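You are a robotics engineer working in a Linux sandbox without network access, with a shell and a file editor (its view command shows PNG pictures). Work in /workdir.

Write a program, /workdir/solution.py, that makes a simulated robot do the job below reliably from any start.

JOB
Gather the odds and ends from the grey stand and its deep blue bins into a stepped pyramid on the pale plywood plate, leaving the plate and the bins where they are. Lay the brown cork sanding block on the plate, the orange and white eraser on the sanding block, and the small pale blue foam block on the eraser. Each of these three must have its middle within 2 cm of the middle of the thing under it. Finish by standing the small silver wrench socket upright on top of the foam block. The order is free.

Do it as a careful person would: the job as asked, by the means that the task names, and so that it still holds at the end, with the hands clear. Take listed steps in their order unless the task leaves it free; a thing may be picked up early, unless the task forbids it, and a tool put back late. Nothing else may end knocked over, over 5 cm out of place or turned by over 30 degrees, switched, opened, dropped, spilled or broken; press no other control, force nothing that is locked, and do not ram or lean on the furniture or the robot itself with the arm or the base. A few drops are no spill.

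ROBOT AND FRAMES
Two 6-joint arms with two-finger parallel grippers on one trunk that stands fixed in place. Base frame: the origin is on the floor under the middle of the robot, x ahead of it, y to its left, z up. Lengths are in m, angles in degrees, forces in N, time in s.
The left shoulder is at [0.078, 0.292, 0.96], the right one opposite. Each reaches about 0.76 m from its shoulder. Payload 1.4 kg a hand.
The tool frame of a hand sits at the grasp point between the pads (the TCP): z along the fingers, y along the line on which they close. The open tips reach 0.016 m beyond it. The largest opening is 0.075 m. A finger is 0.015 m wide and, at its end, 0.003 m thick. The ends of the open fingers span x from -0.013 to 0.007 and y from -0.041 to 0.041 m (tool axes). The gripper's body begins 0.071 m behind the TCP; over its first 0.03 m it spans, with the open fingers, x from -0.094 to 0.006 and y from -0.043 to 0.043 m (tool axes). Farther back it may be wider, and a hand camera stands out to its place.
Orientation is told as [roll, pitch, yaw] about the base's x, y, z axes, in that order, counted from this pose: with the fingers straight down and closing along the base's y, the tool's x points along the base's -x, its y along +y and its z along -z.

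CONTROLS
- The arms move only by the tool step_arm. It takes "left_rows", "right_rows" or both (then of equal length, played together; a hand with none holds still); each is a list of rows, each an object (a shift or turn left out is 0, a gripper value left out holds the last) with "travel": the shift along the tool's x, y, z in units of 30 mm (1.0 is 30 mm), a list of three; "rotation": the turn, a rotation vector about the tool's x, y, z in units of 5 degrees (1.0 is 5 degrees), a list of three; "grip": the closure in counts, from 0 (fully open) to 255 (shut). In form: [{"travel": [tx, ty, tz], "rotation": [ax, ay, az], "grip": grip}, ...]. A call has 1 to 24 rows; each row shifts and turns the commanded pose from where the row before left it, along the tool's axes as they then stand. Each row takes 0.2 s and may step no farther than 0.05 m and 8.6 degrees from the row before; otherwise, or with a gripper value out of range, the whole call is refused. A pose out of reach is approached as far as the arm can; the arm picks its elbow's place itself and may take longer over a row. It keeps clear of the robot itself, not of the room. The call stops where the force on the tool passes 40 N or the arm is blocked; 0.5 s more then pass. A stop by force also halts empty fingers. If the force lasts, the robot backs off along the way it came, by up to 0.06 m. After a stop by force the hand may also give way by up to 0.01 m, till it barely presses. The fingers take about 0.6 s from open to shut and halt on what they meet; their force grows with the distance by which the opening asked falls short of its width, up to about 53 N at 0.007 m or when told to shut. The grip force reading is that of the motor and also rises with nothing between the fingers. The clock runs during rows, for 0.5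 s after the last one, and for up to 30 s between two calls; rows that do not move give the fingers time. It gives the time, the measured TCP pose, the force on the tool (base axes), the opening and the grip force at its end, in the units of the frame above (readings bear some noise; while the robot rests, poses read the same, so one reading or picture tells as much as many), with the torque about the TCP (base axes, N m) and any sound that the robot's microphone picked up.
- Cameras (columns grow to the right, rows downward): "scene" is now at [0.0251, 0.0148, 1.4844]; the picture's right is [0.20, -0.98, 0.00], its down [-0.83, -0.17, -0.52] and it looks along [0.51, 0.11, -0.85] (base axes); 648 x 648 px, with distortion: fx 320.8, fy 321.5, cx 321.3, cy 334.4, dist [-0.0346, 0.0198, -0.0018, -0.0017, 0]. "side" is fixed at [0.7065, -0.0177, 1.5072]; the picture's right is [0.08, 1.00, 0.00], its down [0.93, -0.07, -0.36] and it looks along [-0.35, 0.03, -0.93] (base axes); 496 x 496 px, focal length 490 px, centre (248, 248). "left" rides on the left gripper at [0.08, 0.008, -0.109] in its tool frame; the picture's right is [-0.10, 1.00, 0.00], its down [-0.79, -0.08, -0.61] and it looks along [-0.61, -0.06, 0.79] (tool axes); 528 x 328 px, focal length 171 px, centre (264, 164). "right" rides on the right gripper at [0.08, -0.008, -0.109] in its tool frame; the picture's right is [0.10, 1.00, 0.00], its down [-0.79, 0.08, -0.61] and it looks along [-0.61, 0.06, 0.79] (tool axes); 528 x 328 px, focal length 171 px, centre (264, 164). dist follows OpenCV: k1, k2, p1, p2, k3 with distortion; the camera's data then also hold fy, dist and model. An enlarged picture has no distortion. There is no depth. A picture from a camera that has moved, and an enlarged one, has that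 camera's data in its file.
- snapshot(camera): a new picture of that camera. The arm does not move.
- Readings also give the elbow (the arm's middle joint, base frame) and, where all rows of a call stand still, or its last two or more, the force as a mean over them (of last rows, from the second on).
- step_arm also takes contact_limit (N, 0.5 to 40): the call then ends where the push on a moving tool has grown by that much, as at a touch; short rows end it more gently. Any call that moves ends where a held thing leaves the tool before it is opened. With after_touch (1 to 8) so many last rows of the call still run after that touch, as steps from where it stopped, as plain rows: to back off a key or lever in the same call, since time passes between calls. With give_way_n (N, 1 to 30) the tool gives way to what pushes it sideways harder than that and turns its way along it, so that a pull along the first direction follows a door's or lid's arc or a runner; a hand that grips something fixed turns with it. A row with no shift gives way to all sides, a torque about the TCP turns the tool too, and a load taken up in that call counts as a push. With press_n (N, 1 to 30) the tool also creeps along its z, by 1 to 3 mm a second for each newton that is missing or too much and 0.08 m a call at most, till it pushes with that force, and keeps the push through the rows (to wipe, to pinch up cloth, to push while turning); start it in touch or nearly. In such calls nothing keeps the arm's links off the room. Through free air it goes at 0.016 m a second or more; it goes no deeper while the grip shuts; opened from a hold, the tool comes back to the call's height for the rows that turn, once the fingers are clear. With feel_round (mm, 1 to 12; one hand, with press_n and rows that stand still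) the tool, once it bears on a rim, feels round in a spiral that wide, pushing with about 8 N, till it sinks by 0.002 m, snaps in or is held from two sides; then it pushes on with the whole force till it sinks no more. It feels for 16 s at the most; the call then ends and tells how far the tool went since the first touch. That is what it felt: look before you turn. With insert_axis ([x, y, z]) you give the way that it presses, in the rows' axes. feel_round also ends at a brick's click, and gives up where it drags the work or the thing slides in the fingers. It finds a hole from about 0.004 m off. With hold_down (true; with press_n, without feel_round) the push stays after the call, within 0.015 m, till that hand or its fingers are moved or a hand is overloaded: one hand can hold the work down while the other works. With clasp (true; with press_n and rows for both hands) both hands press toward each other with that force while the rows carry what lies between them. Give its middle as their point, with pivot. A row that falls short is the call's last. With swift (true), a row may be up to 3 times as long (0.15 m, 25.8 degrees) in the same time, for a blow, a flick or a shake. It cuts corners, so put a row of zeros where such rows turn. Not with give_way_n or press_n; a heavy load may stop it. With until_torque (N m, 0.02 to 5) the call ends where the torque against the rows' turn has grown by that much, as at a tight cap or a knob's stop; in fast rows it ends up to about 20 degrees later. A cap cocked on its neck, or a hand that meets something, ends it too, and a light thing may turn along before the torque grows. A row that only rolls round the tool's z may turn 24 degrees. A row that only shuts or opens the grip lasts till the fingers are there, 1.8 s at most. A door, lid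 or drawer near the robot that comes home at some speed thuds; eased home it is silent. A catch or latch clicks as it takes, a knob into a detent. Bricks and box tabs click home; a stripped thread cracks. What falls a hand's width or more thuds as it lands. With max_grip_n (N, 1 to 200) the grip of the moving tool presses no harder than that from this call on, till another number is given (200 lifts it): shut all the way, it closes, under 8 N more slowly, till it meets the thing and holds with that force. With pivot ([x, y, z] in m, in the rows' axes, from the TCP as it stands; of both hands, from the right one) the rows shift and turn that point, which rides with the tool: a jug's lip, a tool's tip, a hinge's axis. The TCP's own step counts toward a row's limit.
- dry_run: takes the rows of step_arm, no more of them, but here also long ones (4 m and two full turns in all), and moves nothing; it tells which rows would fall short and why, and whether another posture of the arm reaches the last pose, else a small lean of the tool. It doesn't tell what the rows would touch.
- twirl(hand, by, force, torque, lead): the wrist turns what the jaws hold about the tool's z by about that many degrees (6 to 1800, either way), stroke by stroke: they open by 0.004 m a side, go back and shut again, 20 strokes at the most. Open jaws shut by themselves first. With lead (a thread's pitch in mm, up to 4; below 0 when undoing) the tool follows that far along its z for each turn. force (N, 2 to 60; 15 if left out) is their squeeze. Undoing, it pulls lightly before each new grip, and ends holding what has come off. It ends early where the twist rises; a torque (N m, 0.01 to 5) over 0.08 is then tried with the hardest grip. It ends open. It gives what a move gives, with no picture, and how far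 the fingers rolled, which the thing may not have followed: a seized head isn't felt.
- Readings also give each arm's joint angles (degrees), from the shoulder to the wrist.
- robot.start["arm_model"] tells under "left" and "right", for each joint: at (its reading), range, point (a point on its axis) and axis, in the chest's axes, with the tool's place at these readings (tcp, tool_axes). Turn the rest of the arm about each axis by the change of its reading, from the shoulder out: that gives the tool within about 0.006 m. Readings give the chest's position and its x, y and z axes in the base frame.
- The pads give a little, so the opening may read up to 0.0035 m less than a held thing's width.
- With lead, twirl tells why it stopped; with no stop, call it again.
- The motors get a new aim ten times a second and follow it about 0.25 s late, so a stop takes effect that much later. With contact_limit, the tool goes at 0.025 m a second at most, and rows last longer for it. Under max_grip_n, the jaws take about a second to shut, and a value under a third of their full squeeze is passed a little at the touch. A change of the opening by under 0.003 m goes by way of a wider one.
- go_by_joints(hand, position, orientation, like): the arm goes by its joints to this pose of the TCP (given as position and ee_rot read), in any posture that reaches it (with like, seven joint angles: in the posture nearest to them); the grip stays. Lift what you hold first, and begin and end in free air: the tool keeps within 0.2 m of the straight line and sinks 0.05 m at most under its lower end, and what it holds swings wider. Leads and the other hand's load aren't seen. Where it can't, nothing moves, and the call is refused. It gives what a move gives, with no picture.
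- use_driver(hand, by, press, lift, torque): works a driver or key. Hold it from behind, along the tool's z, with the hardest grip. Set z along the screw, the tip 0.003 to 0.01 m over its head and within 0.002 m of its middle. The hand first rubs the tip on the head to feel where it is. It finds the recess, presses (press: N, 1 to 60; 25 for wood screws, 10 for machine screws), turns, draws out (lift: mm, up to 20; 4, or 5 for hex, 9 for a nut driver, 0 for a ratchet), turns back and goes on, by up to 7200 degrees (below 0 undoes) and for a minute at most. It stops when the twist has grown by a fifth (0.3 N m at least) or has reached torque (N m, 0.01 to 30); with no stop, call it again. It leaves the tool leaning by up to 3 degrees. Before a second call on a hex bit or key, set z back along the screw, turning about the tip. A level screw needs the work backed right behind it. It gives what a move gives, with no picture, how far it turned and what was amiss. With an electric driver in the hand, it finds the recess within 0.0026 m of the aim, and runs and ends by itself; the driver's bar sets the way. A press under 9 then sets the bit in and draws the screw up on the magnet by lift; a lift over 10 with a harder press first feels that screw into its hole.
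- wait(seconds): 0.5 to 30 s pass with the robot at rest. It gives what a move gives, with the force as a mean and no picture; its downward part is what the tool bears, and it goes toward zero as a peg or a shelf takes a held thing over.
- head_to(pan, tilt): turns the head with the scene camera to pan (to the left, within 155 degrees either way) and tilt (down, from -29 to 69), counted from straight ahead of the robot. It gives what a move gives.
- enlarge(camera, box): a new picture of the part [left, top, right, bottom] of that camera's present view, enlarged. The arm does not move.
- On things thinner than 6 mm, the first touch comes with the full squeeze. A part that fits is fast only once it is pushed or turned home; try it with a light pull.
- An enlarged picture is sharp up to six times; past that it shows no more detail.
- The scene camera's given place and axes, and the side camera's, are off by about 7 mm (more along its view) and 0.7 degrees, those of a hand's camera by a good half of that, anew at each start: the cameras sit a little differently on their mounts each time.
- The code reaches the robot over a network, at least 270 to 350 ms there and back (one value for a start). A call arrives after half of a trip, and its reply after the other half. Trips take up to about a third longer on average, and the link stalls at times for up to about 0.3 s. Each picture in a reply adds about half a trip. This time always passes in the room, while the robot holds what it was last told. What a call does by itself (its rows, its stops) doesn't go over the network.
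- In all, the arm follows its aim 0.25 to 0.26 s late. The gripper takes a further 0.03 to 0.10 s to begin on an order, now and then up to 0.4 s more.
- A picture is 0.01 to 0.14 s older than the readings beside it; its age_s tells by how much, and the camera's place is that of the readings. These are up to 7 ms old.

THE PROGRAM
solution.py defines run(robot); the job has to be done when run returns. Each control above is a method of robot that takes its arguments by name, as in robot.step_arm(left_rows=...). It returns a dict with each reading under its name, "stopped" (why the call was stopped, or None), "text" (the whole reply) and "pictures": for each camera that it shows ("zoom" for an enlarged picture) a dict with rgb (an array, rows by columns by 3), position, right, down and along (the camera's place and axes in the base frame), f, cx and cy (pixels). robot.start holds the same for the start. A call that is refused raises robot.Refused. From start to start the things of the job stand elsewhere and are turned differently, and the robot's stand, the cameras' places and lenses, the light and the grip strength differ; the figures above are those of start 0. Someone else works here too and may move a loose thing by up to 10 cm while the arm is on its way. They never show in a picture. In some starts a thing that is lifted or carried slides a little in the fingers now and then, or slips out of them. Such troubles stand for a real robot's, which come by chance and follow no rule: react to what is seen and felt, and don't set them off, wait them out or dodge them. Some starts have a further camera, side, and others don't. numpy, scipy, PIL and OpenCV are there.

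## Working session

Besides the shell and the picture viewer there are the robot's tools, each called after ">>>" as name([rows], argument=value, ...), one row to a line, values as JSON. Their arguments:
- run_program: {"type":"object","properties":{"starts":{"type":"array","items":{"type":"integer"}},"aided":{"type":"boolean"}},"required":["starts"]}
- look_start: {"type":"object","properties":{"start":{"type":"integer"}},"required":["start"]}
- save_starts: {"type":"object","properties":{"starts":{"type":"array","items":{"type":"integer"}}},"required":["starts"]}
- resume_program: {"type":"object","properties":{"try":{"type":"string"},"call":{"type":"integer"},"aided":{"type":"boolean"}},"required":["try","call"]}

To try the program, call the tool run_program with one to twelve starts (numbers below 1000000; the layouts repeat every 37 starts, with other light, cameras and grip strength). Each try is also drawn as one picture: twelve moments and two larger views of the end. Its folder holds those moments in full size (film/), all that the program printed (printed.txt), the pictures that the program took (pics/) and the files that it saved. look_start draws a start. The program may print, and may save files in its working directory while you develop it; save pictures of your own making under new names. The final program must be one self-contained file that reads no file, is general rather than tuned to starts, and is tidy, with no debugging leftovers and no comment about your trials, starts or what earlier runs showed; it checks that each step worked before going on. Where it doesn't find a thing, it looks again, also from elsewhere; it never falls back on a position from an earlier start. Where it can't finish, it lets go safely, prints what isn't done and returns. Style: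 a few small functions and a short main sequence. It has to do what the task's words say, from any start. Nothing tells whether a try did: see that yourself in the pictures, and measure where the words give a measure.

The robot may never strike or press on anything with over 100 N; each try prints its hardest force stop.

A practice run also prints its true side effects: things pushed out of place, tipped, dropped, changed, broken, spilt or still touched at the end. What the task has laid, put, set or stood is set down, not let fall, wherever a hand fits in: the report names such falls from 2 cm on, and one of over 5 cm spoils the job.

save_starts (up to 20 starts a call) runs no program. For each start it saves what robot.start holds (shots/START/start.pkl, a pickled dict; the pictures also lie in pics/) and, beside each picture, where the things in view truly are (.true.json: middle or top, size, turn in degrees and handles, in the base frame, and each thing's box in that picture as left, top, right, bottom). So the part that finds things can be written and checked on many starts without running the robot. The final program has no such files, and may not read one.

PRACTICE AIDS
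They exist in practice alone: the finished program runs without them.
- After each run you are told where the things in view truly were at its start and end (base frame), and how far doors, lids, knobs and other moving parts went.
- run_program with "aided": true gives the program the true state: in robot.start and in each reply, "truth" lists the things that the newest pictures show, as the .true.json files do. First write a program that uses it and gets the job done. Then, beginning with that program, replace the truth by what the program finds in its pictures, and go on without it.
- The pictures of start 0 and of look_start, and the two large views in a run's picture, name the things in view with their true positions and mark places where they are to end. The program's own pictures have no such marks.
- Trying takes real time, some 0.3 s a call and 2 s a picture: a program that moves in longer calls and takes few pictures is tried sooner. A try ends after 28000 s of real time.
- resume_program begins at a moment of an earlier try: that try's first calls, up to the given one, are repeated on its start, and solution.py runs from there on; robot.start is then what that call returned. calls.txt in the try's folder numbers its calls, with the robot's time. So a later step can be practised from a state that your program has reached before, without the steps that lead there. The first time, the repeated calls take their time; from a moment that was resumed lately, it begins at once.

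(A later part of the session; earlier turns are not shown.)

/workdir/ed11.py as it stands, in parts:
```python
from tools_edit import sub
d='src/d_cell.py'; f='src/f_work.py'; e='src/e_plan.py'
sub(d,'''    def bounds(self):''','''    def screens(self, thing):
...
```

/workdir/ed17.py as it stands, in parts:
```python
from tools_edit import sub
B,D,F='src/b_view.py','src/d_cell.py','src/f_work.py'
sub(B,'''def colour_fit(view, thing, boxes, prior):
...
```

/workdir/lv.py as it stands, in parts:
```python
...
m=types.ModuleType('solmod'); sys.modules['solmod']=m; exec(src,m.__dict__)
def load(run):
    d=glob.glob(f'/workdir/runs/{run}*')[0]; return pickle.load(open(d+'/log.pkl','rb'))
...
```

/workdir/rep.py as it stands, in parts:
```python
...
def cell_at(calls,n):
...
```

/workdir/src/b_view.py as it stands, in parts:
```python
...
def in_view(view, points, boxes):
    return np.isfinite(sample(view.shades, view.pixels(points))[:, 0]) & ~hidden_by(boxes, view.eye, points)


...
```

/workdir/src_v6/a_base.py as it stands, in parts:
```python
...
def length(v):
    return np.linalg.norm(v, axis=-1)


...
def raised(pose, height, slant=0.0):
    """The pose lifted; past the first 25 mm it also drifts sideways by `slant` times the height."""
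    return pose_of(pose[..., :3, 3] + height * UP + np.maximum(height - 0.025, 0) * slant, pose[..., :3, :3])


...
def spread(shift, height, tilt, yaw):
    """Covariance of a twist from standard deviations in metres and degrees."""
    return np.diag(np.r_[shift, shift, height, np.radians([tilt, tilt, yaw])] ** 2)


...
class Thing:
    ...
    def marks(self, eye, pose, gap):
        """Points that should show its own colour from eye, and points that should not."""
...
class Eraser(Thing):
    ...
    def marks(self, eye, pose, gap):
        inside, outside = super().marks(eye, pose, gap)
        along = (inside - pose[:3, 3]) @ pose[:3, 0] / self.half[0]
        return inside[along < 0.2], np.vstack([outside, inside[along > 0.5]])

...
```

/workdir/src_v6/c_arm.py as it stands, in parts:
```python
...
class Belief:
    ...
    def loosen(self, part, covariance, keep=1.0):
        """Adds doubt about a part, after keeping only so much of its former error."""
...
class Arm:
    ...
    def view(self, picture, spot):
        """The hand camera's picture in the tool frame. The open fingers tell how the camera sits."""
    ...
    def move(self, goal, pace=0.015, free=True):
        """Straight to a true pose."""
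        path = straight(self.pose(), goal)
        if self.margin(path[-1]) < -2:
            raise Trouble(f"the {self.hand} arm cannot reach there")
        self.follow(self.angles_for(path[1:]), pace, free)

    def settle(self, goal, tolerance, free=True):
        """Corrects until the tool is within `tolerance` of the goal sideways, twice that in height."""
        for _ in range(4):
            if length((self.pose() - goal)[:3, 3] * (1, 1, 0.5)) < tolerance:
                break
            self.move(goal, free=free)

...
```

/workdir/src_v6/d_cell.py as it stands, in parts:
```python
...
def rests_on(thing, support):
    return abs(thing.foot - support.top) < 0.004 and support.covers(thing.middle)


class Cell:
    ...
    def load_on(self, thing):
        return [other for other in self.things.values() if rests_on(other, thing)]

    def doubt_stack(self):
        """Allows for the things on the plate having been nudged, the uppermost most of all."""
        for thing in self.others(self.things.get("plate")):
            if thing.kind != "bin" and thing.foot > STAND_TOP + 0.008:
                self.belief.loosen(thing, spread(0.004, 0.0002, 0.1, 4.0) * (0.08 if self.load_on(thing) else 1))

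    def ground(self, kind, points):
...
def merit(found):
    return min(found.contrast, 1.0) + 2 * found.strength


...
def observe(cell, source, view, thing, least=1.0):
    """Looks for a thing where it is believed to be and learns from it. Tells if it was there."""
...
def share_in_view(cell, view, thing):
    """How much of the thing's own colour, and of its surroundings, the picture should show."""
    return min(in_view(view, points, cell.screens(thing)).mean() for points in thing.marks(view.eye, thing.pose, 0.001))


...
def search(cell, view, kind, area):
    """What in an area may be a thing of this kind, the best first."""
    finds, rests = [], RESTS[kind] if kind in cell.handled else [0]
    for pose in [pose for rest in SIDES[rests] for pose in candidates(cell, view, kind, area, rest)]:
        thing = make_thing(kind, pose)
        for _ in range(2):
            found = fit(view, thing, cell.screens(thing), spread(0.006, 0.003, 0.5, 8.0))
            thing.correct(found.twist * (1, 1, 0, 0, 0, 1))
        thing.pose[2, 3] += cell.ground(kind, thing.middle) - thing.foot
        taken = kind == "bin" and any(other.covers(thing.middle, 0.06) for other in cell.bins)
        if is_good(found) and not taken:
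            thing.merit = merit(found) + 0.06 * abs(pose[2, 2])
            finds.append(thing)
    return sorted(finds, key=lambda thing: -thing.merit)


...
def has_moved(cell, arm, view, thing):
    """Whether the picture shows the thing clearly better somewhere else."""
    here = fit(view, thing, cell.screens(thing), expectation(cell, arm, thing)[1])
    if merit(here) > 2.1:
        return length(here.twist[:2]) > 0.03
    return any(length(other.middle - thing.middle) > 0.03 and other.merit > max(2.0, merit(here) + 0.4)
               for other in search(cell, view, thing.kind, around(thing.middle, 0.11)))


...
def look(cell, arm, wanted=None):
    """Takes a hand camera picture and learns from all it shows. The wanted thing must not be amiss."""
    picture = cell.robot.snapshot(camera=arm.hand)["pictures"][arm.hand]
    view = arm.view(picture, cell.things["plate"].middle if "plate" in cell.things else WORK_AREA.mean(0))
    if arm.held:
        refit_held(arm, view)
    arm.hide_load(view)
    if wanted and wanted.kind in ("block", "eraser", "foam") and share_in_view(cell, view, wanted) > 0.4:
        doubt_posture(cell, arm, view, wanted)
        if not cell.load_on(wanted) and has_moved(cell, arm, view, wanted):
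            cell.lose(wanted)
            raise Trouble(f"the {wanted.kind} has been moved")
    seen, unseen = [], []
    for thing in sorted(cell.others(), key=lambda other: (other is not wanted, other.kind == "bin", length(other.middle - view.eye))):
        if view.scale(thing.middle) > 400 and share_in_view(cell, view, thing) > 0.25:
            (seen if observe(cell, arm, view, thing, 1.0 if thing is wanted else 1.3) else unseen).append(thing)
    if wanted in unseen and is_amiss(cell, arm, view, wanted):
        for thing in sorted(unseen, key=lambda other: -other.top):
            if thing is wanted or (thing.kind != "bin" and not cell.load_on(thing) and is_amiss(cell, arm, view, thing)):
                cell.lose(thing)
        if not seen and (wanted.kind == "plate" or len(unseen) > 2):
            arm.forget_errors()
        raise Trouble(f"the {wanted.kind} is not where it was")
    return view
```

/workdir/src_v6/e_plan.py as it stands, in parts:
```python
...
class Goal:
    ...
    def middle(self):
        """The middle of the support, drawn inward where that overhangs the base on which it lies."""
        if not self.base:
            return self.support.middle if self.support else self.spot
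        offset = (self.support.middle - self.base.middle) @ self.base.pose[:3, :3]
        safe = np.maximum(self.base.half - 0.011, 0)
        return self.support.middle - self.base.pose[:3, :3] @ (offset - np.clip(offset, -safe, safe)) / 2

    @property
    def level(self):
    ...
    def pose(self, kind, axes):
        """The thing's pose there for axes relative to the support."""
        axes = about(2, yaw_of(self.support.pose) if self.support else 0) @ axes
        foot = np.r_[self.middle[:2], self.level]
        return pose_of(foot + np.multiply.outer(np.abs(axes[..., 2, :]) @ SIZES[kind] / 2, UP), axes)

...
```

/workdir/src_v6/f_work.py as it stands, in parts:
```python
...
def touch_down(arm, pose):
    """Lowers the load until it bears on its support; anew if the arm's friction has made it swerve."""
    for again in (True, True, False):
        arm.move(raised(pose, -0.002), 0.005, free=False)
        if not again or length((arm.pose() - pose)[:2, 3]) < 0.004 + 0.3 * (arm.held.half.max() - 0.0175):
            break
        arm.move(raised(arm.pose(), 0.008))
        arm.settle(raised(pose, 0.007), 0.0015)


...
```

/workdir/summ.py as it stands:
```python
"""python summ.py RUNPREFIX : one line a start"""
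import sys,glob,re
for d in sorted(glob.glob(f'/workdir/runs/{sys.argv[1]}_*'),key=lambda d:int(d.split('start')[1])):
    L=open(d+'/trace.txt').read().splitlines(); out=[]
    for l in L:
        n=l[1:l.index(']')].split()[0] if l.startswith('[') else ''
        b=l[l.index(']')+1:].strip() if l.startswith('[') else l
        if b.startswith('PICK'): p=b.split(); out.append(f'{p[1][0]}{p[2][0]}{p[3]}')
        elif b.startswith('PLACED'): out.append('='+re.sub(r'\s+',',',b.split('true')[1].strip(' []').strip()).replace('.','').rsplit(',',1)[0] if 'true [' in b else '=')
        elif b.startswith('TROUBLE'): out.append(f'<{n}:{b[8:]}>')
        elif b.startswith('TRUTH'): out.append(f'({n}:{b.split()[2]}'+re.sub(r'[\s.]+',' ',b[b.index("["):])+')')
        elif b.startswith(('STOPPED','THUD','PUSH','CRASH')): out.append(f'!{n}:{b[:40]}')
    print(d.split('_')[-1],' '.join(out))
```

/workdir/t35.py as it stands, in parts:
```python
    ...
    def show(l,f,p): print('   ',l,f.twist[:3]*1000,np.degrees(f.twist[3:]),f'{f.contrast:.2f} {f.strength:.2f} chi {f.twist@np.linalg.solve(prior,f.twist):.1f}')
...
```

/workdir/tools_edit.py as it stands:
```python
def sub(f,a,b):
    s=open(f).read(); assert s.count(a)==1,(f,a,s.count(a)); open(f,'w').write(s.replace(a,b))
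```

```bash
cd /workdir && cat > ed18.py <<'E'
from tools_edit import sub
D,P,W='src/d_cell.py','src/e_plan.py','src/f_work.py'
sub(D,'''            thing.merit = merit(found) + 0.06 * abs(pose[2, 2])
''','''            thing.merit = merit(found) - (0.22 if kind == "foam" else 0.06) * (abs(pose[2, 2]) < 0.5)
''')
sub(D,'other.merit > max(2.0, merit(here) + 0.4)','other.merit > max(1.94, merit(here) + 0.34)')
sub(D,'''            (seen if observe(cell, arm, view, thing, 1.0 if thing is wanted else 1.3) else unseen).append(thing)
''','''            least = 1.0 if thing is wanted else 1.75 if thing.kind == "eraser" else 1.3
            (seen if observe(cell, arm, view, thing, least) else unseen).append(thing)
''')
sub(P,'''        safe = np.maximum(self.base.half - 0.011, 0)
        return self.support.middle - self.base.pose[:3, :3] @ (offset - np.clip(offset, -safe, safe)) / 2
''','''        safe = np.maximum(self.base.half - 0.011, 0)
        overhang = np.clip(offset - np.clip(offset, -safe, safe), -0.006, 0.006)
        return self.support.middle - self.base.pose[:3, :3] @ overhang / 2
''')
sub(W,'''    """Lowers the load until it bears on its support; anew if the arm's friction has made it swerve."""
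    for again in (True, True, False):
        arm.move(raised(pose, -0.002), 0.005, free=False)
        if not again or length((arm.pose() - pose)[:2, 3]) < 0.004 + 0.3 * (arm.held.half.max() - 0.0175):
            break
        arm.move(raised(arm.pose(), 0.008))
        arm.settle(raised(pose, 0.007), 0.0015)
''','''    """Lowers the load onto its support; anew, and less deep, if pressing has made the soft arm swerve."""
    height = -0.001 if arm.held.kind == "socket" else 0.0005
    for again in (True, True, False):
        arm.move(raised(pose, height), 0.005, free=False)
        miss = (arm.pose() - pose)[:3, 3]
        if not again or length(miss[:2]) < 0.004 + 0.3 * (arm.held.half.max() - 0.0175):
            break
        height = np.clip(miss[2], height, 0.004)
        arm.move(raised(arm.pose(), 0.008))
        arm.settle(raised(pose, height + 0.007), 0.0015)
''')
E
python ed18.py && cat rep.py | head -30 && cat > t54.py <<'E'
# eraser under the foam: variants of the prior
import sys,glob,re
from rep import *
np.set_printoptions(precision=1,suppress=True,linewidth=220,floatmode='fixed',sign=' ')
NM={'plate':'plywood hatch blank','block':'sanding block','eraser':'eraser','foam':'foam offcut','socket':'wrench socket'}
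def tr(calls,n,k):
    for c in calls[n::-1]:
        for t in c[2].get('truth') or []:
            if t['name']==NM[k]: return np.array(t['centre'])
rows=[]; old=m.fit; rng=np.random.default_rng(0)
for d in sorted(sum((glob.glob(f'runs/{r}_*') for r in sys.argv[2:]),[])):
    calls,fits=pickle.load(open(d+'/log.pkl','rb'))
    for n,c in enumerate(calls):
        if c[0]!='snapshot': continue
        cell,arm=cell_at(calls,n); T=cell.things
        if not all(k in T for k in ('plate','block','eraser','foam')) or not m.rests_on(T['foam'],T['eraser']): continue
        row=[d[5:],n]; s=rng.choice([-1,1])*0.007
        for shift,wide in ((0,0),(0,1),(s,0),(s,1)):
            cell,arm=cell_at(calls,n); T=cell.things; got=[]
            def f(view,thing,boxes,prior):
                r=old(view,thing,boxes,prior)
                if thing.kind=='eraser': got.append(r)
                return r
            true=(tr(calls,n,'eraser')-tr(calls,n,'foam'))@T['eraser'].pose[:3,:3]
            T['eraser'].pose[:3,3]+=shift*T['eraser'].pose[:3,1]
            if wide: cell.belief.loosen(T['eraser'],m.spread(0.004,0.0002,0.1,4.0))
            before=(T['eraser'].middle-T['foam'].middle)@T['eraser'].pose[:3,:3]-true
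            m.fit=f; m.look(cell,arm); m.fit=old
            after=(T['eraser'].middle-T['foam'].middle)@T['eraser'].pose[:3,:3]-true
            row.append((got[0].strength if got else -1,before[1],after[1]))
        rows.append(row)
pickle.dump(rows,open(sys.argv[1],'wb'))
E
(python t54.py /tmp/g1.pkl 021 022 & python t54.py /tmp/g2.pkl 020 025; wait) 2>&1 | tail -5
python - <<'E'
import pickle,numpy as np
np.set_printoptions(precision=1,suppress=True,linewidth=220,floatmode='fixed',sign=' ')
R=pickle.load(open('/tmp/g1.pkl','rb'))+pickle.load(open('/tmp/g2.pkl','rb'))
print(len(R))
for k,name in enumerate(('still tight','still wide','moved tight','moved wide')):
    A=np.array([r[2+k] for r in R]); ok=A[:,0]>.525
    print(name,'accepted',ok.mean().round(2),'err accepted',np.percentile(abs(A[ok,2])*1000,[50,90,97,100]),'all',np.percentile(abs(A[:,2])*1000,[50,90,97,100]))
E
```

```text
"""replays one look offline: rep.replay(calls,n,wanted) -> cell,arm,view,records"""
import sys,types,pickle,io
from lv import *
class Bot:
    def __init__(s,calls,n): s.calls,s.n=calls,n; s.start={'pictures':{k:{**p,'rgb':np.zeros((648,648,3) if k=='scene' else (328,528,3),np.uint8)} for k,p in calls[0][2]['pictures'].items()}}
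    def snapshot(s,camera): return {'pictures':{camera:pic(s.calls[s.n])}}
def cell_at(calls,n):
    cell=state(calls[n]); cell.robot=Bot(calls,n); cell.head.robot=cell.robot
    if not hasattr(cell,'stand'): cell.stand=None; cell.untouched=False
    if not hasattr(cell,'handled'): cell.handled=set()
    for a in cell.arms:
        a.robot=cell.robot
        if not hasattr(a,'snags'): a.snags=[]
        if a.held and a.held.kind=='eraser': a.held.__class__=m.Eraser
    if 'eraser' in cell.things: cell.things['eraser'].__class__=m.Eraser
    return cell,next(a for a in cell.arms if a.hand==calls[n][1]['camera'])
def draw(im,view,thing,pose,boxes,K,c):
    P=thing.outline(view.eye,pose)[0]; P=P[~m.hidden_by(boxes,view.eye,P.mean(1))]
    for e in view.pixels(P): cv2.polylines(im,[np.int32(np.clip(((e+.5)*K-.5)*16,-1e5,1e5))],False,c,1,cv2.LINE_AA,4)
if __name__=='__main__':
    np.set_printoptions(precision=1,suppress=True,linewidth=200)
    calls,_=load(sys.argv[1]); kind=sys.argv[2]; ims=[]; old=m.fit
    for n in map(int,sys.argv[3:]):
        cell,arm=cell_at(calls,n)
        def f(view,thing,boxes,prior):
            r=old(view,thing,boxes,prior)
            if thing.kind==kind:
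                tw,c=m.colour_fit(view,thing,boxes,prior); K=5
                print(n,'sd',np.sqrt(np.diag(prior))[:3]*1000,'colour',tw[:3]*1000,np.degrees(tw[3:]),f'{c:.2f}','final',r.twist[:3]*1000,np.degrees(r.twist[3:]),f'{r.contrast:.2f} {r.strength:.2f}')
                L=view.likeness(thing.colour).max(2); L=np.nan_to_num((L-np.nanmin(L))/(np.nanmax(L)-np.nanmin(L)),nan=.5)
325
still tight accepted 0.26 err accepted [  0.7   1.3   2.3  91.9] all [  0.8   7.8   9.0  91.9]
still wide accepted 0.27 err accepted [  0.9   1.8   4.2  91.8] all [  0.9   6.6   8.6  91.8]
moved tight accepted 0.14 err accepted [  3.1   7.8   8.4  10.6] all [  6.9   8.3  15.4  84.7]
moved wide accepted 0.22 err accepted [ 0.8  4.6  9.0  9.6] all [  6.4   8.3  15.4  84.7]
```

```bash
cd /workdir && python - <<'E'
from tools_edit import sub
sub('src/d_cell.py','''                self.belief.loosen(thing, spread(0.004, 0.0002, 0.1, 4.0) * (0.08 if self.load_on(thing) else 1))
''','''                share = 1.0 if not self.load_on(thing) else 0.5 if thing.kind == "eraser" else 0.08
                self.belief.loosen(thing, share * spread(0.004, 0.0002, 0.1, 4.0))
''')
sub('src/d_cell.py','the uppermost most of all','the uppermost and the narrow most of all')
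E
./build.sh && rm -rf src_v7 && cp -r src src_v7
```

```text
1959 solution.py
```

>>> run_program(starts=[54,73,49,50,51,52,53,55,56,58], aided=true)

```text
start 54: the program ran to its end; ended at 256 s after 123 calls; force stops 0; side effects: none; picture: runs/026_start54/film.png
truly, at the start (base frame, m): sanding block middle [0.698, 0.001, 0.615], turned 180.0 degrees; plywood hatch blank middle [0.509, -0.016, 0.606], turned -82.0 degrees; eraser middle [0.4, 0.2, 0.61], turned 180.0 degrees; foam offcut middle [0.57, 0.18, 0.615], turned 180.0 degrees; wrench socket middle [0.607, -0.099, 0.614], turned -103.0 degrees; tubing bin middle [0.4, 0.2, 0.662], turned 180.0 degrees; spares bin middle [0.57, 0.2, 0.662], turned 180.0 degrees; maroon dust sheet middle [0.347, 0.501, 0.67], its own corners [[0.671, 0.532, 0.372], [0.042, 0.516, 0.382], [0.008, 0.474, 0.484], [0.666, 0.474, 0.492]], 7% lying open
truly, at the end (base frame, m): sanding block middle [0.516, -0.015, 0.627], turned -88.0 degrees; plywood hatch blank middle [0.509, -0.016, 0.606], turned -82.0 degrees; eraser middle [0.516, -0.018, 0.648], turned 107.0 degrees; foam offcut middle [0.516, -0.018, 0.664], turned -72.0 degrees; wrench socket middle [0.514, -0.022, 0.689], turned -100.0 degrees
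the socket is not where it was
The stack stands.

start 73: the program ran to its end; ended at 229 s after 114 calls; force stops 0; side effects: none; picture: runs/026_start73/film.png
truly, at the start (base frame, m): sanding block middle [0.686, 0.007, 0.615], turned 180.0 degrees; plywood hatch blank middle [0.433, -0.001, 0.606], turned 180.0 degrees; eraser middle [0.419, 0.2, 0.61], turned 180.0 degrees; foam offcut middle [0.589, 0.18, 0.615], turned 180.0 degrees; wrench socket middle [0.568, -0.123, 0.614], turned 30.0 degrees; tubing bin middle [0.419, 0.2, 0.662], turned 180.0 degrees; spares bin middle [0.589, 0.2, 0.662], turned 180.0 degrees; maroon dust sheet middle [0.297, 0.501, 0.67], its own corners [[0.621, 0.532, 0.372], [-0.008, 0.516, 0.382], [-0.042, 0.474, 0.484], [0.616, 0.474, 0.492]], 7% lying open; blue parts bin middle [0.818, 0.205, 0.637], turned -169.0 degrees
truly, at the end (base frame, m): sanding block middle [0.436, -0.005, 0.627], turned -153.0 degrees; plywood hatch blank middle [0.433, -0.001, 0.606], turned 180.0 degrees; eraser middle [0.436, -0.006, 0.648], turned -153.0 degrees; foam offcut middle [0.437, -0.01, 0.664], turned 147.0 degrees; wrench socket middle [0.437, -0.006, 0.689], turned 55.0 degrees
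the foam has been moved
The stack stands.

start 49: the program ran to its end; ended at 271 s after 145 calls; force stops 0; side effects: none; picture: runs/026_start49/film.png
truly, at the start (base frame, m): sanding block middle [0.648, 0.032, 0.615], turned -180.0 degrees; plywood hatch blank middle [0.526, -0.059, 0.606], turned -89.0 degrees; eraser middle [0.387, 0.245, 0.61], turned -180.0 degrees; foam offcut middle [0.557, 0.225, 0.615], turned -180.0 degrees; wrench socket middle [0.33, -0.039, 0.614], turned 6.0 degrees; tubing bin middle [0.387, 0.245, 0.662], turned -180.0 degrees; spares bin middle [0.557, 0.245, 0.662], turned -180.0 degrees; maroon dust sheet middle [0.296, 0.501, 0.67], its own corners [[0.621, 0.533, 0.372], [-0.008, 0.516, 0.382], [-0.043, 0.474, 0.484], [0.615, 0.474, 0.492]], 7% lying open
truly, at the end (base frame, m): sanding block middle [0.529, -0.06, 0.627], turned 104.0 degrees; plywood hatch blank middle [0.526, -0.059, 0.606], turned -89.0 degrees; eraser middle [0.531, -0.062, 0.648], turned -151.0 degrees; foam offcut middle [0.534, -0.065, 0.664], turned -151.0 degrees; wrench socket middle [0.532, -0.066, 0.689], turned 144.0 degrees; tubing bin middle [0.387, 0.245, 0.662], turned -180.0 degrees
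the left arm stopped: stopped in row 8 (left hand): the held thing left the tool; the commanded pose is now the measured one
the block has slipped out of the fingers
the eraser is not where it was
The stack stands.

start 50: the program ran to its end; ended at 191 s after 109 calls; force stops 0; side effects: none; picture: runs/026_start50/film.png
truly, at the start (base frame, m): sanding block middle [0.561, -0.043, 0.615], turned 180.0 degrees; plywood hatch blank middle [0.49, 0.05, 0.606], turned -177.0 degrees; eraser middle [0.387, 0.236, 0.61], turned 180.0 degrees; foam offcut middle [0.557, 0.216, 0.615], turned 180.0 degrees; wrench socket middle [0.33, -0.06, 0.614], turned -170.0 degrees; tubing bin middle [0.387, 0.236, 0.662], turned 180.0 degrees; spares bin middle [0.557, 0.236, 0.662], turned 180.0 degrees; maroon dust sheet middle [0.297, 0.501, 0.67], its own corners [[0.621, 0.532, 0.372], [-0.008, 0.516, 0.382], [-0.042, 0.474, 0.484], [0.616, 0.474, 0.492]], 7% lying open
truly, at the end (base frame, m): sanding block middle [0.491, 0.051, 0.627], turned -148.0 degrees; plywood hatch blank middle [0.49, 0.05, 0.606], turned -177.0 degrees; eraser middle [0.492, 0.05, 0.648], turned -163.0 degrees; foam offcut middle [0.494, 0.049, 0.664], turned -164.0 degrees; wrench socket middle [0.488, 0.05, 0.689], turned -171.0 degrees
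the socket is not where it was
The stack stands.

start 51: the program ran to its end; ended at 210 s after 117 calls; force stops 0; side effects: none; picture: runs/026_start51/film.png
truly, at the start (base frame, m): sanding block middle [0.672, -0.074, 0.615], turned 180.0 degrees; plywood hatch blank middle [0.383, -0.071, 0.606], turned -5.0 degrees; eraser middle [0.337, 0.266, 0.61], turned 180.0 degrees; foam offcut middle [0.507, 0.246, 0.615], turned 180.0 degrees; wrench socket middle [0.518, -0.1, 0.614], turned -80.0 degrees; tubing bin middle [0.337, 0.266, 0.662], turned 180.0 degrees; spares bin middle [0.507, 0.266, 0.662], turned 180.0 degrees; maroon dust sheet middle [0.247, 0.501, 0.67], its own corners [[0.571, 0.532, 0.372], [-0.058, 0.516, 0.382], [-0.092, 0.474, 0.484], [0.566, 0.474, 0.492]], 7% lying open; blue parts bin middle [0.736, 0.271, 0.637], turned -169.0 degrees; spanner middle [0.738, 0.256, 0.608], turned -92.0 degrees
truly, at the end (base frame, m): sanding block middle [0.386, -0.071, 0.627], turned 161.0 degrees; plywood hatch blank middle [0.383, -0.071, 0.606], turned -5.0 degrees; eraser middle [0.387, -0.074, 0.648], turned 160.0 degrees; foam offcut middle [0.389, -0.076, 0.664], turned 161.0 degrees; wrench socket middle [0.387, -0.076, 0.689], turned -90.0 degrees
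the foam has been moved
The stack stands.

start 52: the program ran to its end; ended at 194 s after 97 calls; force stops 0; side effects: none; picture: runs/026_start52/film.png
truly, at the start (base frame, m): sanding block middle [0.572, -0.16, 0.615], turned 180.0 degrees; plywood hatch blank middle [0.395, -0.042, 0.606], turned 169.0 degrees; eraser middle [0.355, 0.15, 0.61], turned 180.0 degrees; foam offcut middle [0.525, 0.13, 0.615], turned 180.0 degrees; wrench socket middle [0.4, -0.197, 0.614], turned -118.0 degrees; tubing bin middle [0.355, 0.15, 0.662], turned 180.0 degrees; spares bin middle [0.525, 0.15, 0.662], turned 180.0 degrees; maroon dust sheet middle [0.296, 0.452, 0.67], its own corners [[0.617, 0.487, 0.369], [-0.013, 0.472, 0.392], [-0.036, 0.441, 0.468], [0.619, 0.422, 0.493]], 8% lying open
truly, at the end (base frame, m): sanding block middle [0.396, -0.042, 0.627], turned 169.0 degrees; plywood hatch blank middle [0.395, -0.042, 0.606], turned 169.0 degrees; eraser middle [0.397, -0.043, 0.648], turned 168.0 degrees; foam offcut middle [0.398, -0.043, 0.664], turned 168.0 degrees; wrench socket middle [0.396, -0.045, 0.689], turned -113.0 degrees
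the block has been moved
The stack stands.

start 53: the program ran to its end; ended at 200 s after 119 calls; force stops 0; side effects: none; picture: runs/026_start53/film.png
truly, at the start (base frame, m): sanding block middle [0.563, 0.036, 0.615], turned 180.0 degrees; plywood hatch blank middle [0.309, 0.064, 0.606], turned 32.0 degrees; eraser middle [0.337, 0.275, 0.61], turned 180.0 degrees; foam offcut middle [0.507, 0.255, 0.615], turned 180.0 degrees; wrench socket middle [0.416, -0.045, 0.614], turned 86.0 degrees; tubing bin middle [0.337, 0.275, 0.662], turned 180.0 degrees; spares bin middle [0.507, 0.275, 0.662], turned 180.0 degrees; maroon dust sheet middle [0.247, 0.501, 0.67], its own corners [[0.571, 0.532, 0.372], [-0.058, 0.516, 0.382], [-0.092, 0.474, 0.484], [0.566, 0.474, 0.492]], 7% lying open; blue parts bin middle [0.736, 0.28, 0.637], turned -169.0 degrees
truly, at the end (base frame, m): sanding block middle [0.307, 0.064, 0.627], turned -133.0 degrees; plywood hatch blank middle [0.309, 0.064, 0.606], turned 32.0 degrees; eraser middle [0.307, 0.063, 0.648], turned -133.0 degrees; foam offcut middle [0.307, 0.062, 0.664], turned 48.0 degrees; wrench socket middle [0.304, 0.061, 0.689], turned 91.0 degrees; tubing bin middle [0.337, 0.275, 0.662], turned 180.0 degrees
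the foam is not where it was
The stack stands.

start 55: the program ran to its end; ended at 205 s after 107 calls; force stops 0; side effects: none; picture: runs/026_start55/film.png
truly, at the start (base frame, m): sanding block middle [0.672, -0.076, 0.615], turned 180.0 degrees; plywood hatch blank middle [0.311, -0.061, 0.606], turned -42.0 degrees; eraser middle [0.337, 0.169, 0.61], turned 180.0 degrees; foam offcut middle [0.507, 0.149, 0.615], turned 180.0 degrees; wrench socket middle [0.506, -0.124, 0.614], turned 9.0 degrees; spares bin middle [0.507, 0.169, 0.662], turned 180.0 degrees; tubing bin middle [0.337, 0.169, 0.662], turned 180.0 degrees; blue parts bin middle [0.736, 0.174, 0.637], turned -169.0 degrees; spanner middle [0.738, 0.159, 0.608], turned -92.0 degrees; maroon dust sheet middle [0.247, 0.501, 0.67], its own corners [[0.571, 0.532, 0.372], [-0.058, 0.516, 0.382], [-0.092, 0.474, 0.484], [0.566, 0.474, 0.492]], 7% lying open
truly, at the end (base frame, m): sanding block middle [0.311, -0.058, 0.627], turned -57.0 degrees; plywood hatch blank middle [0.311, -0.061, 0.606], turned -42.0 degrees; eraser middle [0.311, -0.059, 0.648], turned 122.0 degrees; foam offcut middle [0.31, -0.058, 0.664], turned 121.0 degrees; wrench socket middle [0.314, -0.056, 0.689], turned 0.0 degrees
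The stack stands.

start 56: the program ran to its end; ended at 198 s after 100 calls; force stops 0; side effects: none; picture: runs/026_start56/film.png
truly, at the start (base frame, m): sanding block middle [0.687, -0.048, 0.615], turned 180.0 degrees; plywood hatch blank middle [0.504, -0.012, 0.606], turned -136.0 degrees; eraser middle [0.387, 0.284, 0.61], turned 180.0 degrees; foam offcut middle [0.557, 0.264, 0.615], turned 180.0 degrees; wrench socket middle [0.427, -0.126, 0.614], turned 167.0 degrees; tubing bin middle [0.387, 0.284, 0.662], turned 180.0 degrees; spares bin middle [0.557, 0.284, 0.662], turned 180.0 degrees; maroon dust sheet middle [0.297, 0.501, 0.67], its own corners [[0.621, 0.532, 0.372], [-0.008, 0.516, 0.382], [-0.042, 0.474, 0.484], [0.616, 0.474, 0.492]], 7% lying open
truly, at the end (base frame, m): sanding block middle [0.505, -0.013, 0.627], turned -136.0 degrees; plywood hatch blank middle [0.504, -0.012, 0.606], turned -136.0 degrees; eraser middle [0.498, -0.013, 0.648], turned 180.0 degrees; foam offcut middle [0.5, -0.016, 0.664], turned -180.0 degrees; wrench socket middle [0.5, -0.016, 0.689], turned -51.0 degrees; tubing bin middle [0.387, 0.284, 0.662], turned 180.0 degrees
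The stack stands.

start 58: the program ran to its end; ended at 187 s after 103 calls; force stops 0; side effects: none; picture: runs/026_start58/film.png
truly, at the start (base frame, m): sanding block middle [0.612, -0.142, 0.615], turned 180.0 degrees; plywood hatch blank middle [0.408, -0.049, 0.606], turned 170.0 degrees; eraser middle [0.387, 0.158, 0.61], turned 180.0 degrees; foam offcut middle [0.557, 0.138, 0.615], turned 180.0 degrees; wrench socket middle [0.381, -0.189, 0.614], turned 27.0 degrees; tubing bin middle [0.387, 0.158, 0.662], turned 180.0 degrees; spares bin middle [0.557, 0.158, 0.662], turned 180.0 degrees; maroon dust sheet middle [0.297, 0.501, 0.67], its own corners [[0.621, 0.532, 0.372], [-0.008, 0.516, 0.382], [-0.042, 0.474, 0.484], [0.616, 0.474, 0.492]], 7% lying open
truly, at the end (base frame, m): sanding block middle [0.408, -0.051, 0.627], turned 170.0 degrees; plywood hatch blank middle [0.408, -0.049, 0.606], turned 170.0 degrees; eraser middle [0.409, -0.049, 0.648], turned 170.0 degrees; foam offcut middle [0.409, -0.048, 0.664], turned 170.0 degrees; wrench socket middle [0.407, -0.049, 0.689], turned 33.0 degrees
The stack stands.
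```

```bash
cd /workdir && python summ.py 026 | cut -c1-420 && python t48.py 026
```

```text
start49 bl1.7 (19:block[0 2 0 ] tilt 0) !21:STOPPED stopped in row 8 (left hand): th <21:the left arm stopped: stopped in row 8 (left hand): the held thing left the tool; the commanded pose is now the measured one> bl1.5 =3,-1 el4.3 <70:the eraser is not where it was> el3.0 =2,-2 fl0.8 =3,-3 sr0.3 (131:socket[0 2 0 ] tilt 1) =-2,-1
start50 br1.3 =1,1 el1.3 (44:eraser[ 1 -2 0 ] tilt 0) =1,-1 fl0.6 =1,-1 sl0.1 (84:socket[ 8 -70 0 ] tilt 0) <85:the socket is not where it was> sl0.3 =-6,1
start51 br1.9 =3,0 el1.0 =1,-3 fl0.5 (67:foam[ 3 25 0 ] tilt 0) (68:foam[ 7 54 0 ] tilt 0) <68:the foam has been moved> fl0.9 (83:foam[2 0 0 ] tilt 0) =2,-2 sr0.1 =-2,0
start52 br0.8 (9:block[-27 -53 0 ] tilt 0) <10:the block has been moved> br0.6 =1,0 el0.9 (43:eraser[ 1 -4 0 ] tilt 2) =1,-1 fl0.7 (65:foam[2 0 0 ] tilt 0) =1,0 sr0.0 =-2,-2
start53 bl0.6 (27:block[ 0 -3 0 ] tilt 0) =-2,0 el1.4 =0,-1 fl0.5 (66:foam[15 49 0 ] tilt 0) <67:the foam is not where it was> fl1.1 (81:foam[3 1 1 ] tilt 2) =0,-1 sr0.0 =-3,-1
start54 br4.9 =7,1 el1.9 (48:eraser[ 1 -3 0 ] tilt 0) =0,-3 fl1.2 =0,0 sr1.3 (90:socket[-17 58 0 ] tilt 0) <91:the socket is not where it was> sr1.5 =-2,-4
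start55 br2.0 =0,3 el1.3 (45:eraser[ 1 -3 0 ] tilt 1) =0,-1 fl0.8 =-1,1 sr0.0 =4,2
start56 br2.3 =1,-1 el2.1 =0,1 fl0.8 (75:eraser[-7 -1 0 ] tilt 0) =2,-3 sr0.3 =0,0
start58 br0.3 =0,-2 el0.9 (43:eraser[ 1 -3 0 ] tilt 0) =1,2 fl0.7 (63:foam[ 2 -1 2 ] tilt 0) =0,1 sr0.0 =-2,-1
start73 br3.8 (21:block[3 4 1 ] tilt 1) =3,-4 el1.0 (47:eraser[ 1 -2 0 ] tilt 0) =0,-1 fl2.5 (62:foam[36 46 0 ] tilt 0) (63:foam[6 7 0 ] tilt 0) <63:the foam has been moved> fl5.0 =1,-4 sr0.4 (97:socket[2 0 0 ] tilt 1) =0,4
block 10
   miss z            [-0.5 -0.1  0.1  0.6  1.3  2.3  4.0]
   miss xy           [ 0.4  0.4  0.7  1.3  1.9  2.7  4.0]
   fall              [ 1.0  1.0  1.0  1.0  2.0  3.3  6.0]
   tilt              [ 0.0  0.9  1.0  1.0  1.0  2.0  2.0]
   drag              [ 0.0  0.0  0.0  0.0  0.0  0.0  0.0]
   shift on opening  [ 0.0  0.0  0.0  1.0  1.0  1.0  1.0]
   final off         [ 1.0  1.4  1.6  2.5  3.1  5.2  7.1]
   moves             [ 1.0  1.9  2.0  2.0  3.8  5.0  5.0]
eraser 10
   miss z            [ 0.3  0.8  1.1  1.6  2.6  2.9  3.0]
   miss xy           [ 0.1  0.3  0.7  1.3  1.7  3.1  4.0]
   fall              [ 0.0  0.9  1.0  1.5  4.0  4.0  4.0]
   tilt              [ 1.0  1.0  1.2  2.0  2.0  2.1  3.0]
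   drag              [ 0.0  0.0  0.0  0.0  0.0  0.0  0.0]
   shift on opening  [ 0.0  0.0  0.0  0.0  1.0  1.0  1.4]
   final off         [ 1.0  1.0  1.0  1.4  2.7  3.0  3.2]
   moves             [ 1.0  1.0  1.0  2.0  2.0  2.1  3.0]
foam 10
   miss z            [-0.5 -0.3  0.3  0.8  1.2  2.3  3.0]
   miss xy           [ 0.2  0.6  1.1  1.8  2.4  2.8  3.0]
   fall              [ 0.0  0.0  0.0  0.5  1.0  1.1  2.0]
   tilt              [ 1.0  1.0  2.0  2.0  2.0  4.0  4.0]
   drag              [ 0.0  0.0  0.0  0.0  0.0  0.7  7.1]
   shift on opening  [ 0.0  0.0  0.0  0.0  1.0  1.9  6.1]
   final off         [ 0.0  0.9  1.0  1.4  3.4  4.1  4.2]
   moves             [ 1.0  1.0  1.0  2.0  3.8  5.0  5.0]
socket 10
   miss z            [-2.2 -1.4 -1.1  0.0  0.5  0.9  4.4]
   miss xy           [ 0.3  0.9  1.6  1.9  2.1  2.5  2.9]
   fall              [ 0.0  0.9  1.0  1.5  2.0  2.0  2.0]
   tilt              [ 1.0  1.0  1.0  1.0  2.0  2.1  3.0]
   drag              [ 0.0  0.0  0.0  0.0  0.0  0.1  1.0]
   shift on opening  [ 0.0  0.0  0.2  1.0  1.0  1.1  2.0]
   final off         [ 0.0  1.8  2.2  3.0  4.4  4.6  6.1]
   moves             [ 1.0  1.0  1.2  2.0  2.0  5.1  6.0]
```

View /workdir/runs/026_start49/film.png

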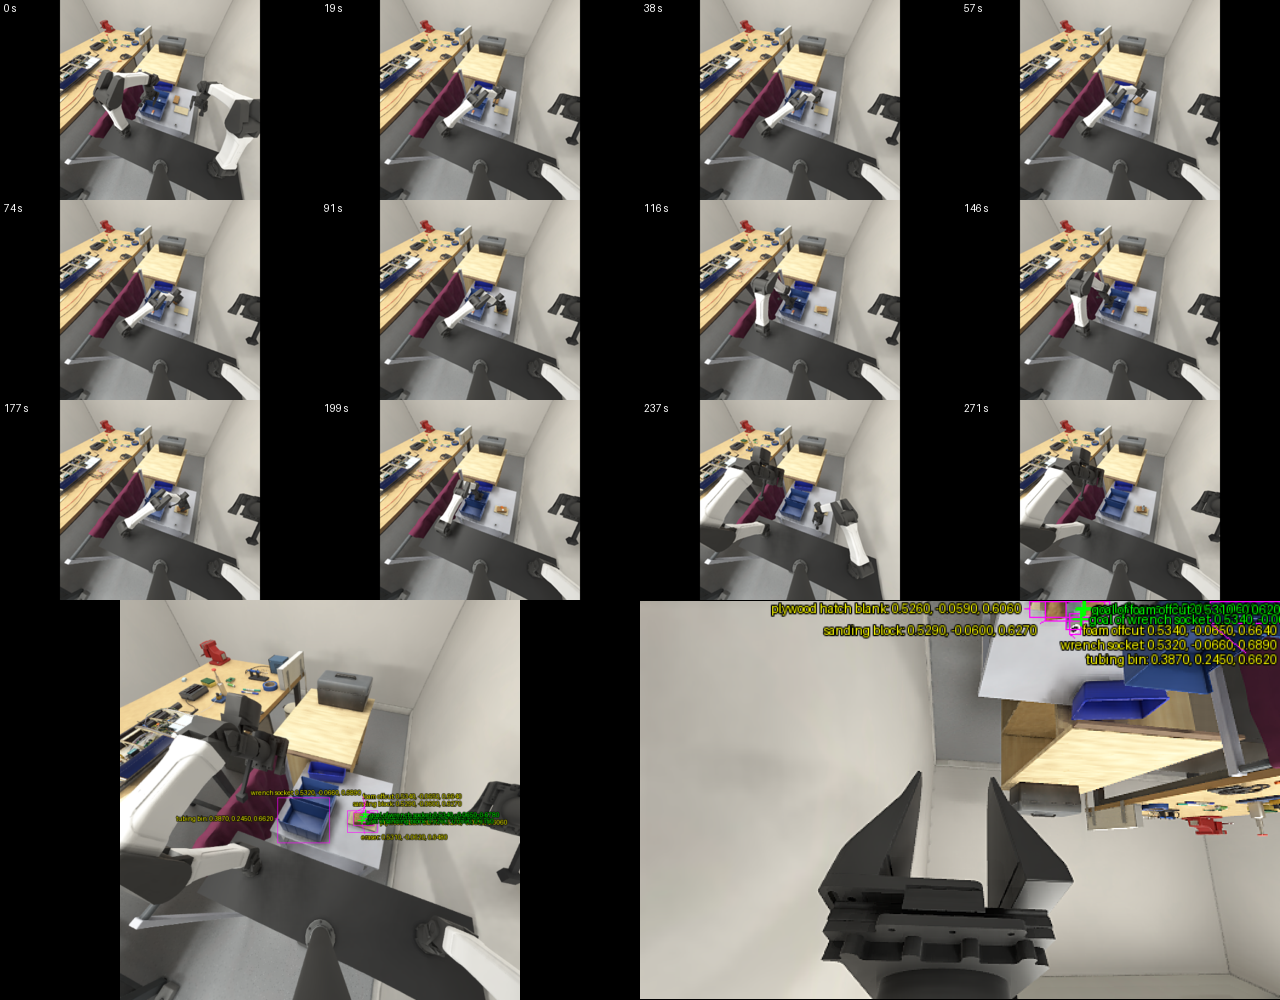

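```bash
cd /workdir && awk -F'[][ ]+' '$2>=58 && $2<=80' runs/026_start49/trace.txt | cut -c1-250; echo; awk -F'[][ ]+' '$2>=66 && $2<=79' runs/026_start56/trace.txt | cut -c1-300
```

```text
[ 58 112.4]     move l 348 miss [ 2.1 -1.2 -5.2]
[ 59 112.4]   look l z0.768 jump [-0.8  1.9 -1.1]  era:1.00/0.81/1 era:1.00/0.81/1 era:1.00/0.81/1 era:1.00/0.81/1 bin:0.75/0.76/2
[ 60 116.0]     move l 42 miss [6.  0.1 6. ]
[ 61 116.0]   look l z0.734 jump [ 0.8  0.7 -0.3]  era:1.00/0.81/1 era:1.00/0.80/1 era:1.00/0.81/1 era:1.00/0.81/1 bin:0.71/0.75/1
[ 61 116.0]  plan 3.1 w71 y-90 p32 r-0 [ 0.  -9.8 13.3]
[ 62 120.0]     move l 52 miss [ 2.   0.2 -0.1]
[ 63 120.0]   look l z0.683 jump [-0.1 -0.4 -1.2]  era:1.00/0.79/1 era:1.00/0.79/1 era:1.00/0.79/1 era:1.00/0.79/1
[ 64 122.3]     move l 41 miss [0.5 0.4 1.1]
[ 65 122.3]   look l z0.644 jump [ 0.  -1.2 -0.9]  era:0.86/0.77/1 era:0.89/0.77/1 era:0.86/0.77/1 era:0.86/0.77/1
[ 66 124.1]     move l 2 miss [ 2.1  0.6 -0.2]
[ 67 125.3]     move l 2 miss [2.4 0.4 0.2]
[ 68 126.6]     move l 2 miss [0.8 0.4 0.1]
[ 69 128.2]     move l 20 miss [-0.2 -0.6  0.3]
[ 70 128.2]   look l z0.623 jump [0. 0. 0.]  era:0.00/0.00/0
[ 70 128.2] TROUBLE the eraser is not where it was
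[ 71 131.4]     move l 105 miss [-2.3 -1.5  0.1]
[ 71 131.4] INSPECT [382.4 242.9 662.6] ['eraser']
[ 72 134.2]     move l 81 miss [-3.4 -0.6  0.1]
[ 73 134.2]   look l z0.789 jump [-0.6  0.8  0.4]  foa:1.00/0.74/0 bin:0.70/0.74/0
[ 74 134.2]   locate eraser True era:0.93/0.79/0 [381.8 245.1 610. ] yaw179 [-5.2  0.1  0. ] -180.0
[ 74 134.2] PICK eraser left 3.0 y-91 p32 r-0 to block
[ 75 146.5]     move l 62 miss [-1.3  0.8 -0.3]
[ 76 146.5]   look l z0.768 jump [-0.5 -0.7 -1.2]  era:1.00/0.81/1 era:1.00/0.81/1 era:1.00/0.81/1 era:1.00/0.81/1 bin:0.71/0.76/0
[ 76 146.5]  plan 2.9 w71 y-90 p32 r0 [ 0.  -9.8 13.3]
[ 77 151.1]     move l 86 miss [0.9 0.5 0.5]
[ 78 151.1]   look l z0.684 jump [-0.4 -1.2 -1.1]  era:1.00/0.79/1 era:1.00/0.79/1 era:1.00/0.79/1 era:1.00/0.79/1
[ 79 153.3]     move l 42 miss [ 3.   1.7 -0.3]
[ 80 153.3]   look l z0.642 jump [-0.3 -1.3 -1. ]  era:0.91/0.76/1 era:0.97/0.77/1 era:0.91/0.76/1 era:0.91/0.76/1

[ 66 133.5]     move l 26 miss [-1.1 -0.1 -0. ]
[ 67 133.5]   look l z0.627 jump [-0.1  0.6  0.2]  foa:0.96/0.67/0 foa:0.96/0.67/0 foa:0.96/0.67/0 foa:0.96/0.67/0
[ 68 137.4]     grip 0.0000 -> 0.0347 
[ 69 139.1]     move l 30 miss [-0.8  0.3  0. ]
[ 69 139.1] PLACE foam
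[ 70 143.3]     move l 291 miss [ 0.3 -2.9  1.9]
[ 71 143.3]   look l z0.720 jump [-0.3 -2.8 -0.1] held [-0.3 -0.1] 1.3 foa:0.99/0.63/0 foa:1.00/0.63/0 foa:0.98/0.45/10 foa:1.00/0.63/13 foa:1.00/0.39/9 foa:1.00/0.63/0 era:0.87/0.69/1 era:0.89/0.69/2 era:0.87/0.69/1 era:0.87/0.69/1 blo:0.99/0.69/1 pla:1.00/0.62/1 soc:0.52/0.52/1
[ 72 145.6]     move l 37 miss [0.3 0.3 0.4]
[ 73 145.6]   look l z0.683 jump [0.8 1.2 0.2] held [-0.1  0.2] 0.3 foa:0.98/0.73/0 foa:0.98/0.73/0 foa:0.96/0.52/9 foa:0.99/0.73/11 foa:1.00/0.48/4 foa:1.00/0.73/0 era:0.91/0.63/0 blo:1.00/0.69/1 pla:1.00/0.62/2
[ 74 147.6]     move l 10 miss [ 2.8 -0.2  1.2]
[ 75 149.0]    TRUTH moved eraser [-7. -1.  0.] tilt 0
[ 75 149.0]     grip 0.0647 -> 0.0646 [ 6.1 -1.  -0.5]
[ 76 151.0]     move l 50 miss [-0.5  1.1 -1.9]
[ 77 151.0]   look l z0.720 jump [-5.3 -1.6  0.3]  foa:0.98/0.57/2 foa:0.97/0.57/1 foa:0.98/0.57/2 foa:0.98/0.57/2 era:0.84/0.65/3 blo:0.91/0.68/2 pla:1.00/0.62/2
[ 77 151.0] PLACED foam believed [ 3.1 -1.8 17.2] true [ 2. -3. 17.]
[ 77 151.0] PICK socket right 0.3 y0 p-4 r-0 to foam
[ 78 158.4]     move l 503 miss [-1.7  1.1  2.5]
[ 79 159.8]     grip 0.0486 -> 0.0489 
```

```bash
cd /workdir && python rep.py 026_start49 eraser 65 70; sed -n 30,50p rep.py
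```

```text
65 sd [1.7 1.9 1.9] colour [-2.5 -3.3 -1.5] [ 0.5 -0.1 -0.2] 0.86 final [ 0.  -1.4 -1. ] [-0.2  0.1 -0.1] 0.86 0.77
70 sd [1.5 1.8 1.6] colour [0. 0. 0.] [0. 0. 0.] 0.00 final [0. 0. 0.] [0. 0. 0.] 0.00 0.00
ok
                L=view.likeness(thing.colour).max(2); L=np.nan_to_num((L-np.nanmin(L))/(np.nanmax(L)-np.nanmin(L)),nan=.5)
                for base in (view.rgb[...,::-1].astype(np.uint8),cv2.cvtColor(np.uint8(L*255),cv2.COLOR_GRAY2BGR)):
                    im=cv2.resize(base,None,fx=K,fy=K,interpolation=cv2.INTER_CUBIC)
                    draw(im,view,thing,m.nudged(thing.pose,tw),boxes,K,(0,255,255)); draw(im,view,thing,m.nudged(thing.pose,r.twist),boxes,K,(0,255,0))
                    c0=np.int32(view.pixels(thing.middle)*K).clip(190); im=im[c0[1]-150:c0[1]+150,c0[0]-190:c0[0]+190].copy(); cv2.putText(im,str(n),(4,16),0,.6,(0,255,255),2); ims.append(im)
            return r
        m.fit=f; m.look(cell,arm); m.fit=old
    cv2.imwrite('/tmp/lv.png',sheet(ims,4)); print('ok')/workdir/rep.py:30: RuntimeWarning: invalid value encountered in divide
  L=view.likeness(thing.colour).max(2); L=np.nan_to_num((L-np.nanmin(L))/(np.nanmax(L)-np.nanmin(L)),nan=.5)
```

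View /tmp/lv.png

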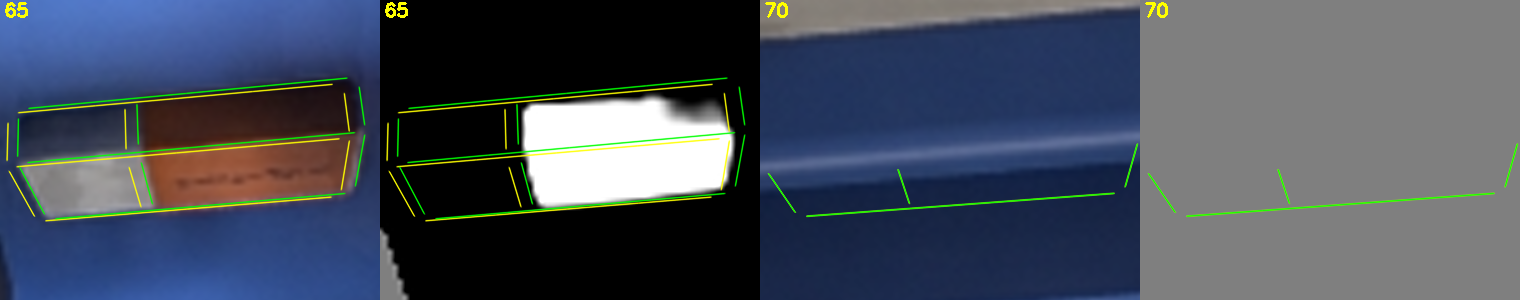

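```bash
cd /workdir && python - <<'E'
from tools_edit import sub
sub('src/d_cell.py','''    """How much of the thing's own colour, and of its surroundings, the picture should show."""
    return min(in_view(view, points, cell.screens(thing)).mean() for points in thing.marks(view.eye, thing.pose, 0.001))
''','''    """How much of the thing's own colour, and of its surroundings, the picture is sure to show."""
    screens = [(raised(pose, 0.004), half) for pose, half in cell.screens(thing)]
    return min(in_view(view, points, screens).mean() for points in thing.marks(view.eye, thing.pose, 0.001))
''')
E
python - <<'E'
from rep import *
calls,_=load('026_start49')
for n in (65,70):
    cell,arm=cell_at(calls,n); v=m.look(cell,arm); print(n,m.share_in_view(cell,v,cell.things['eraser']))
E
./build.sh
```

```text
65 1.0
70 0.0
1960 solution.py
```

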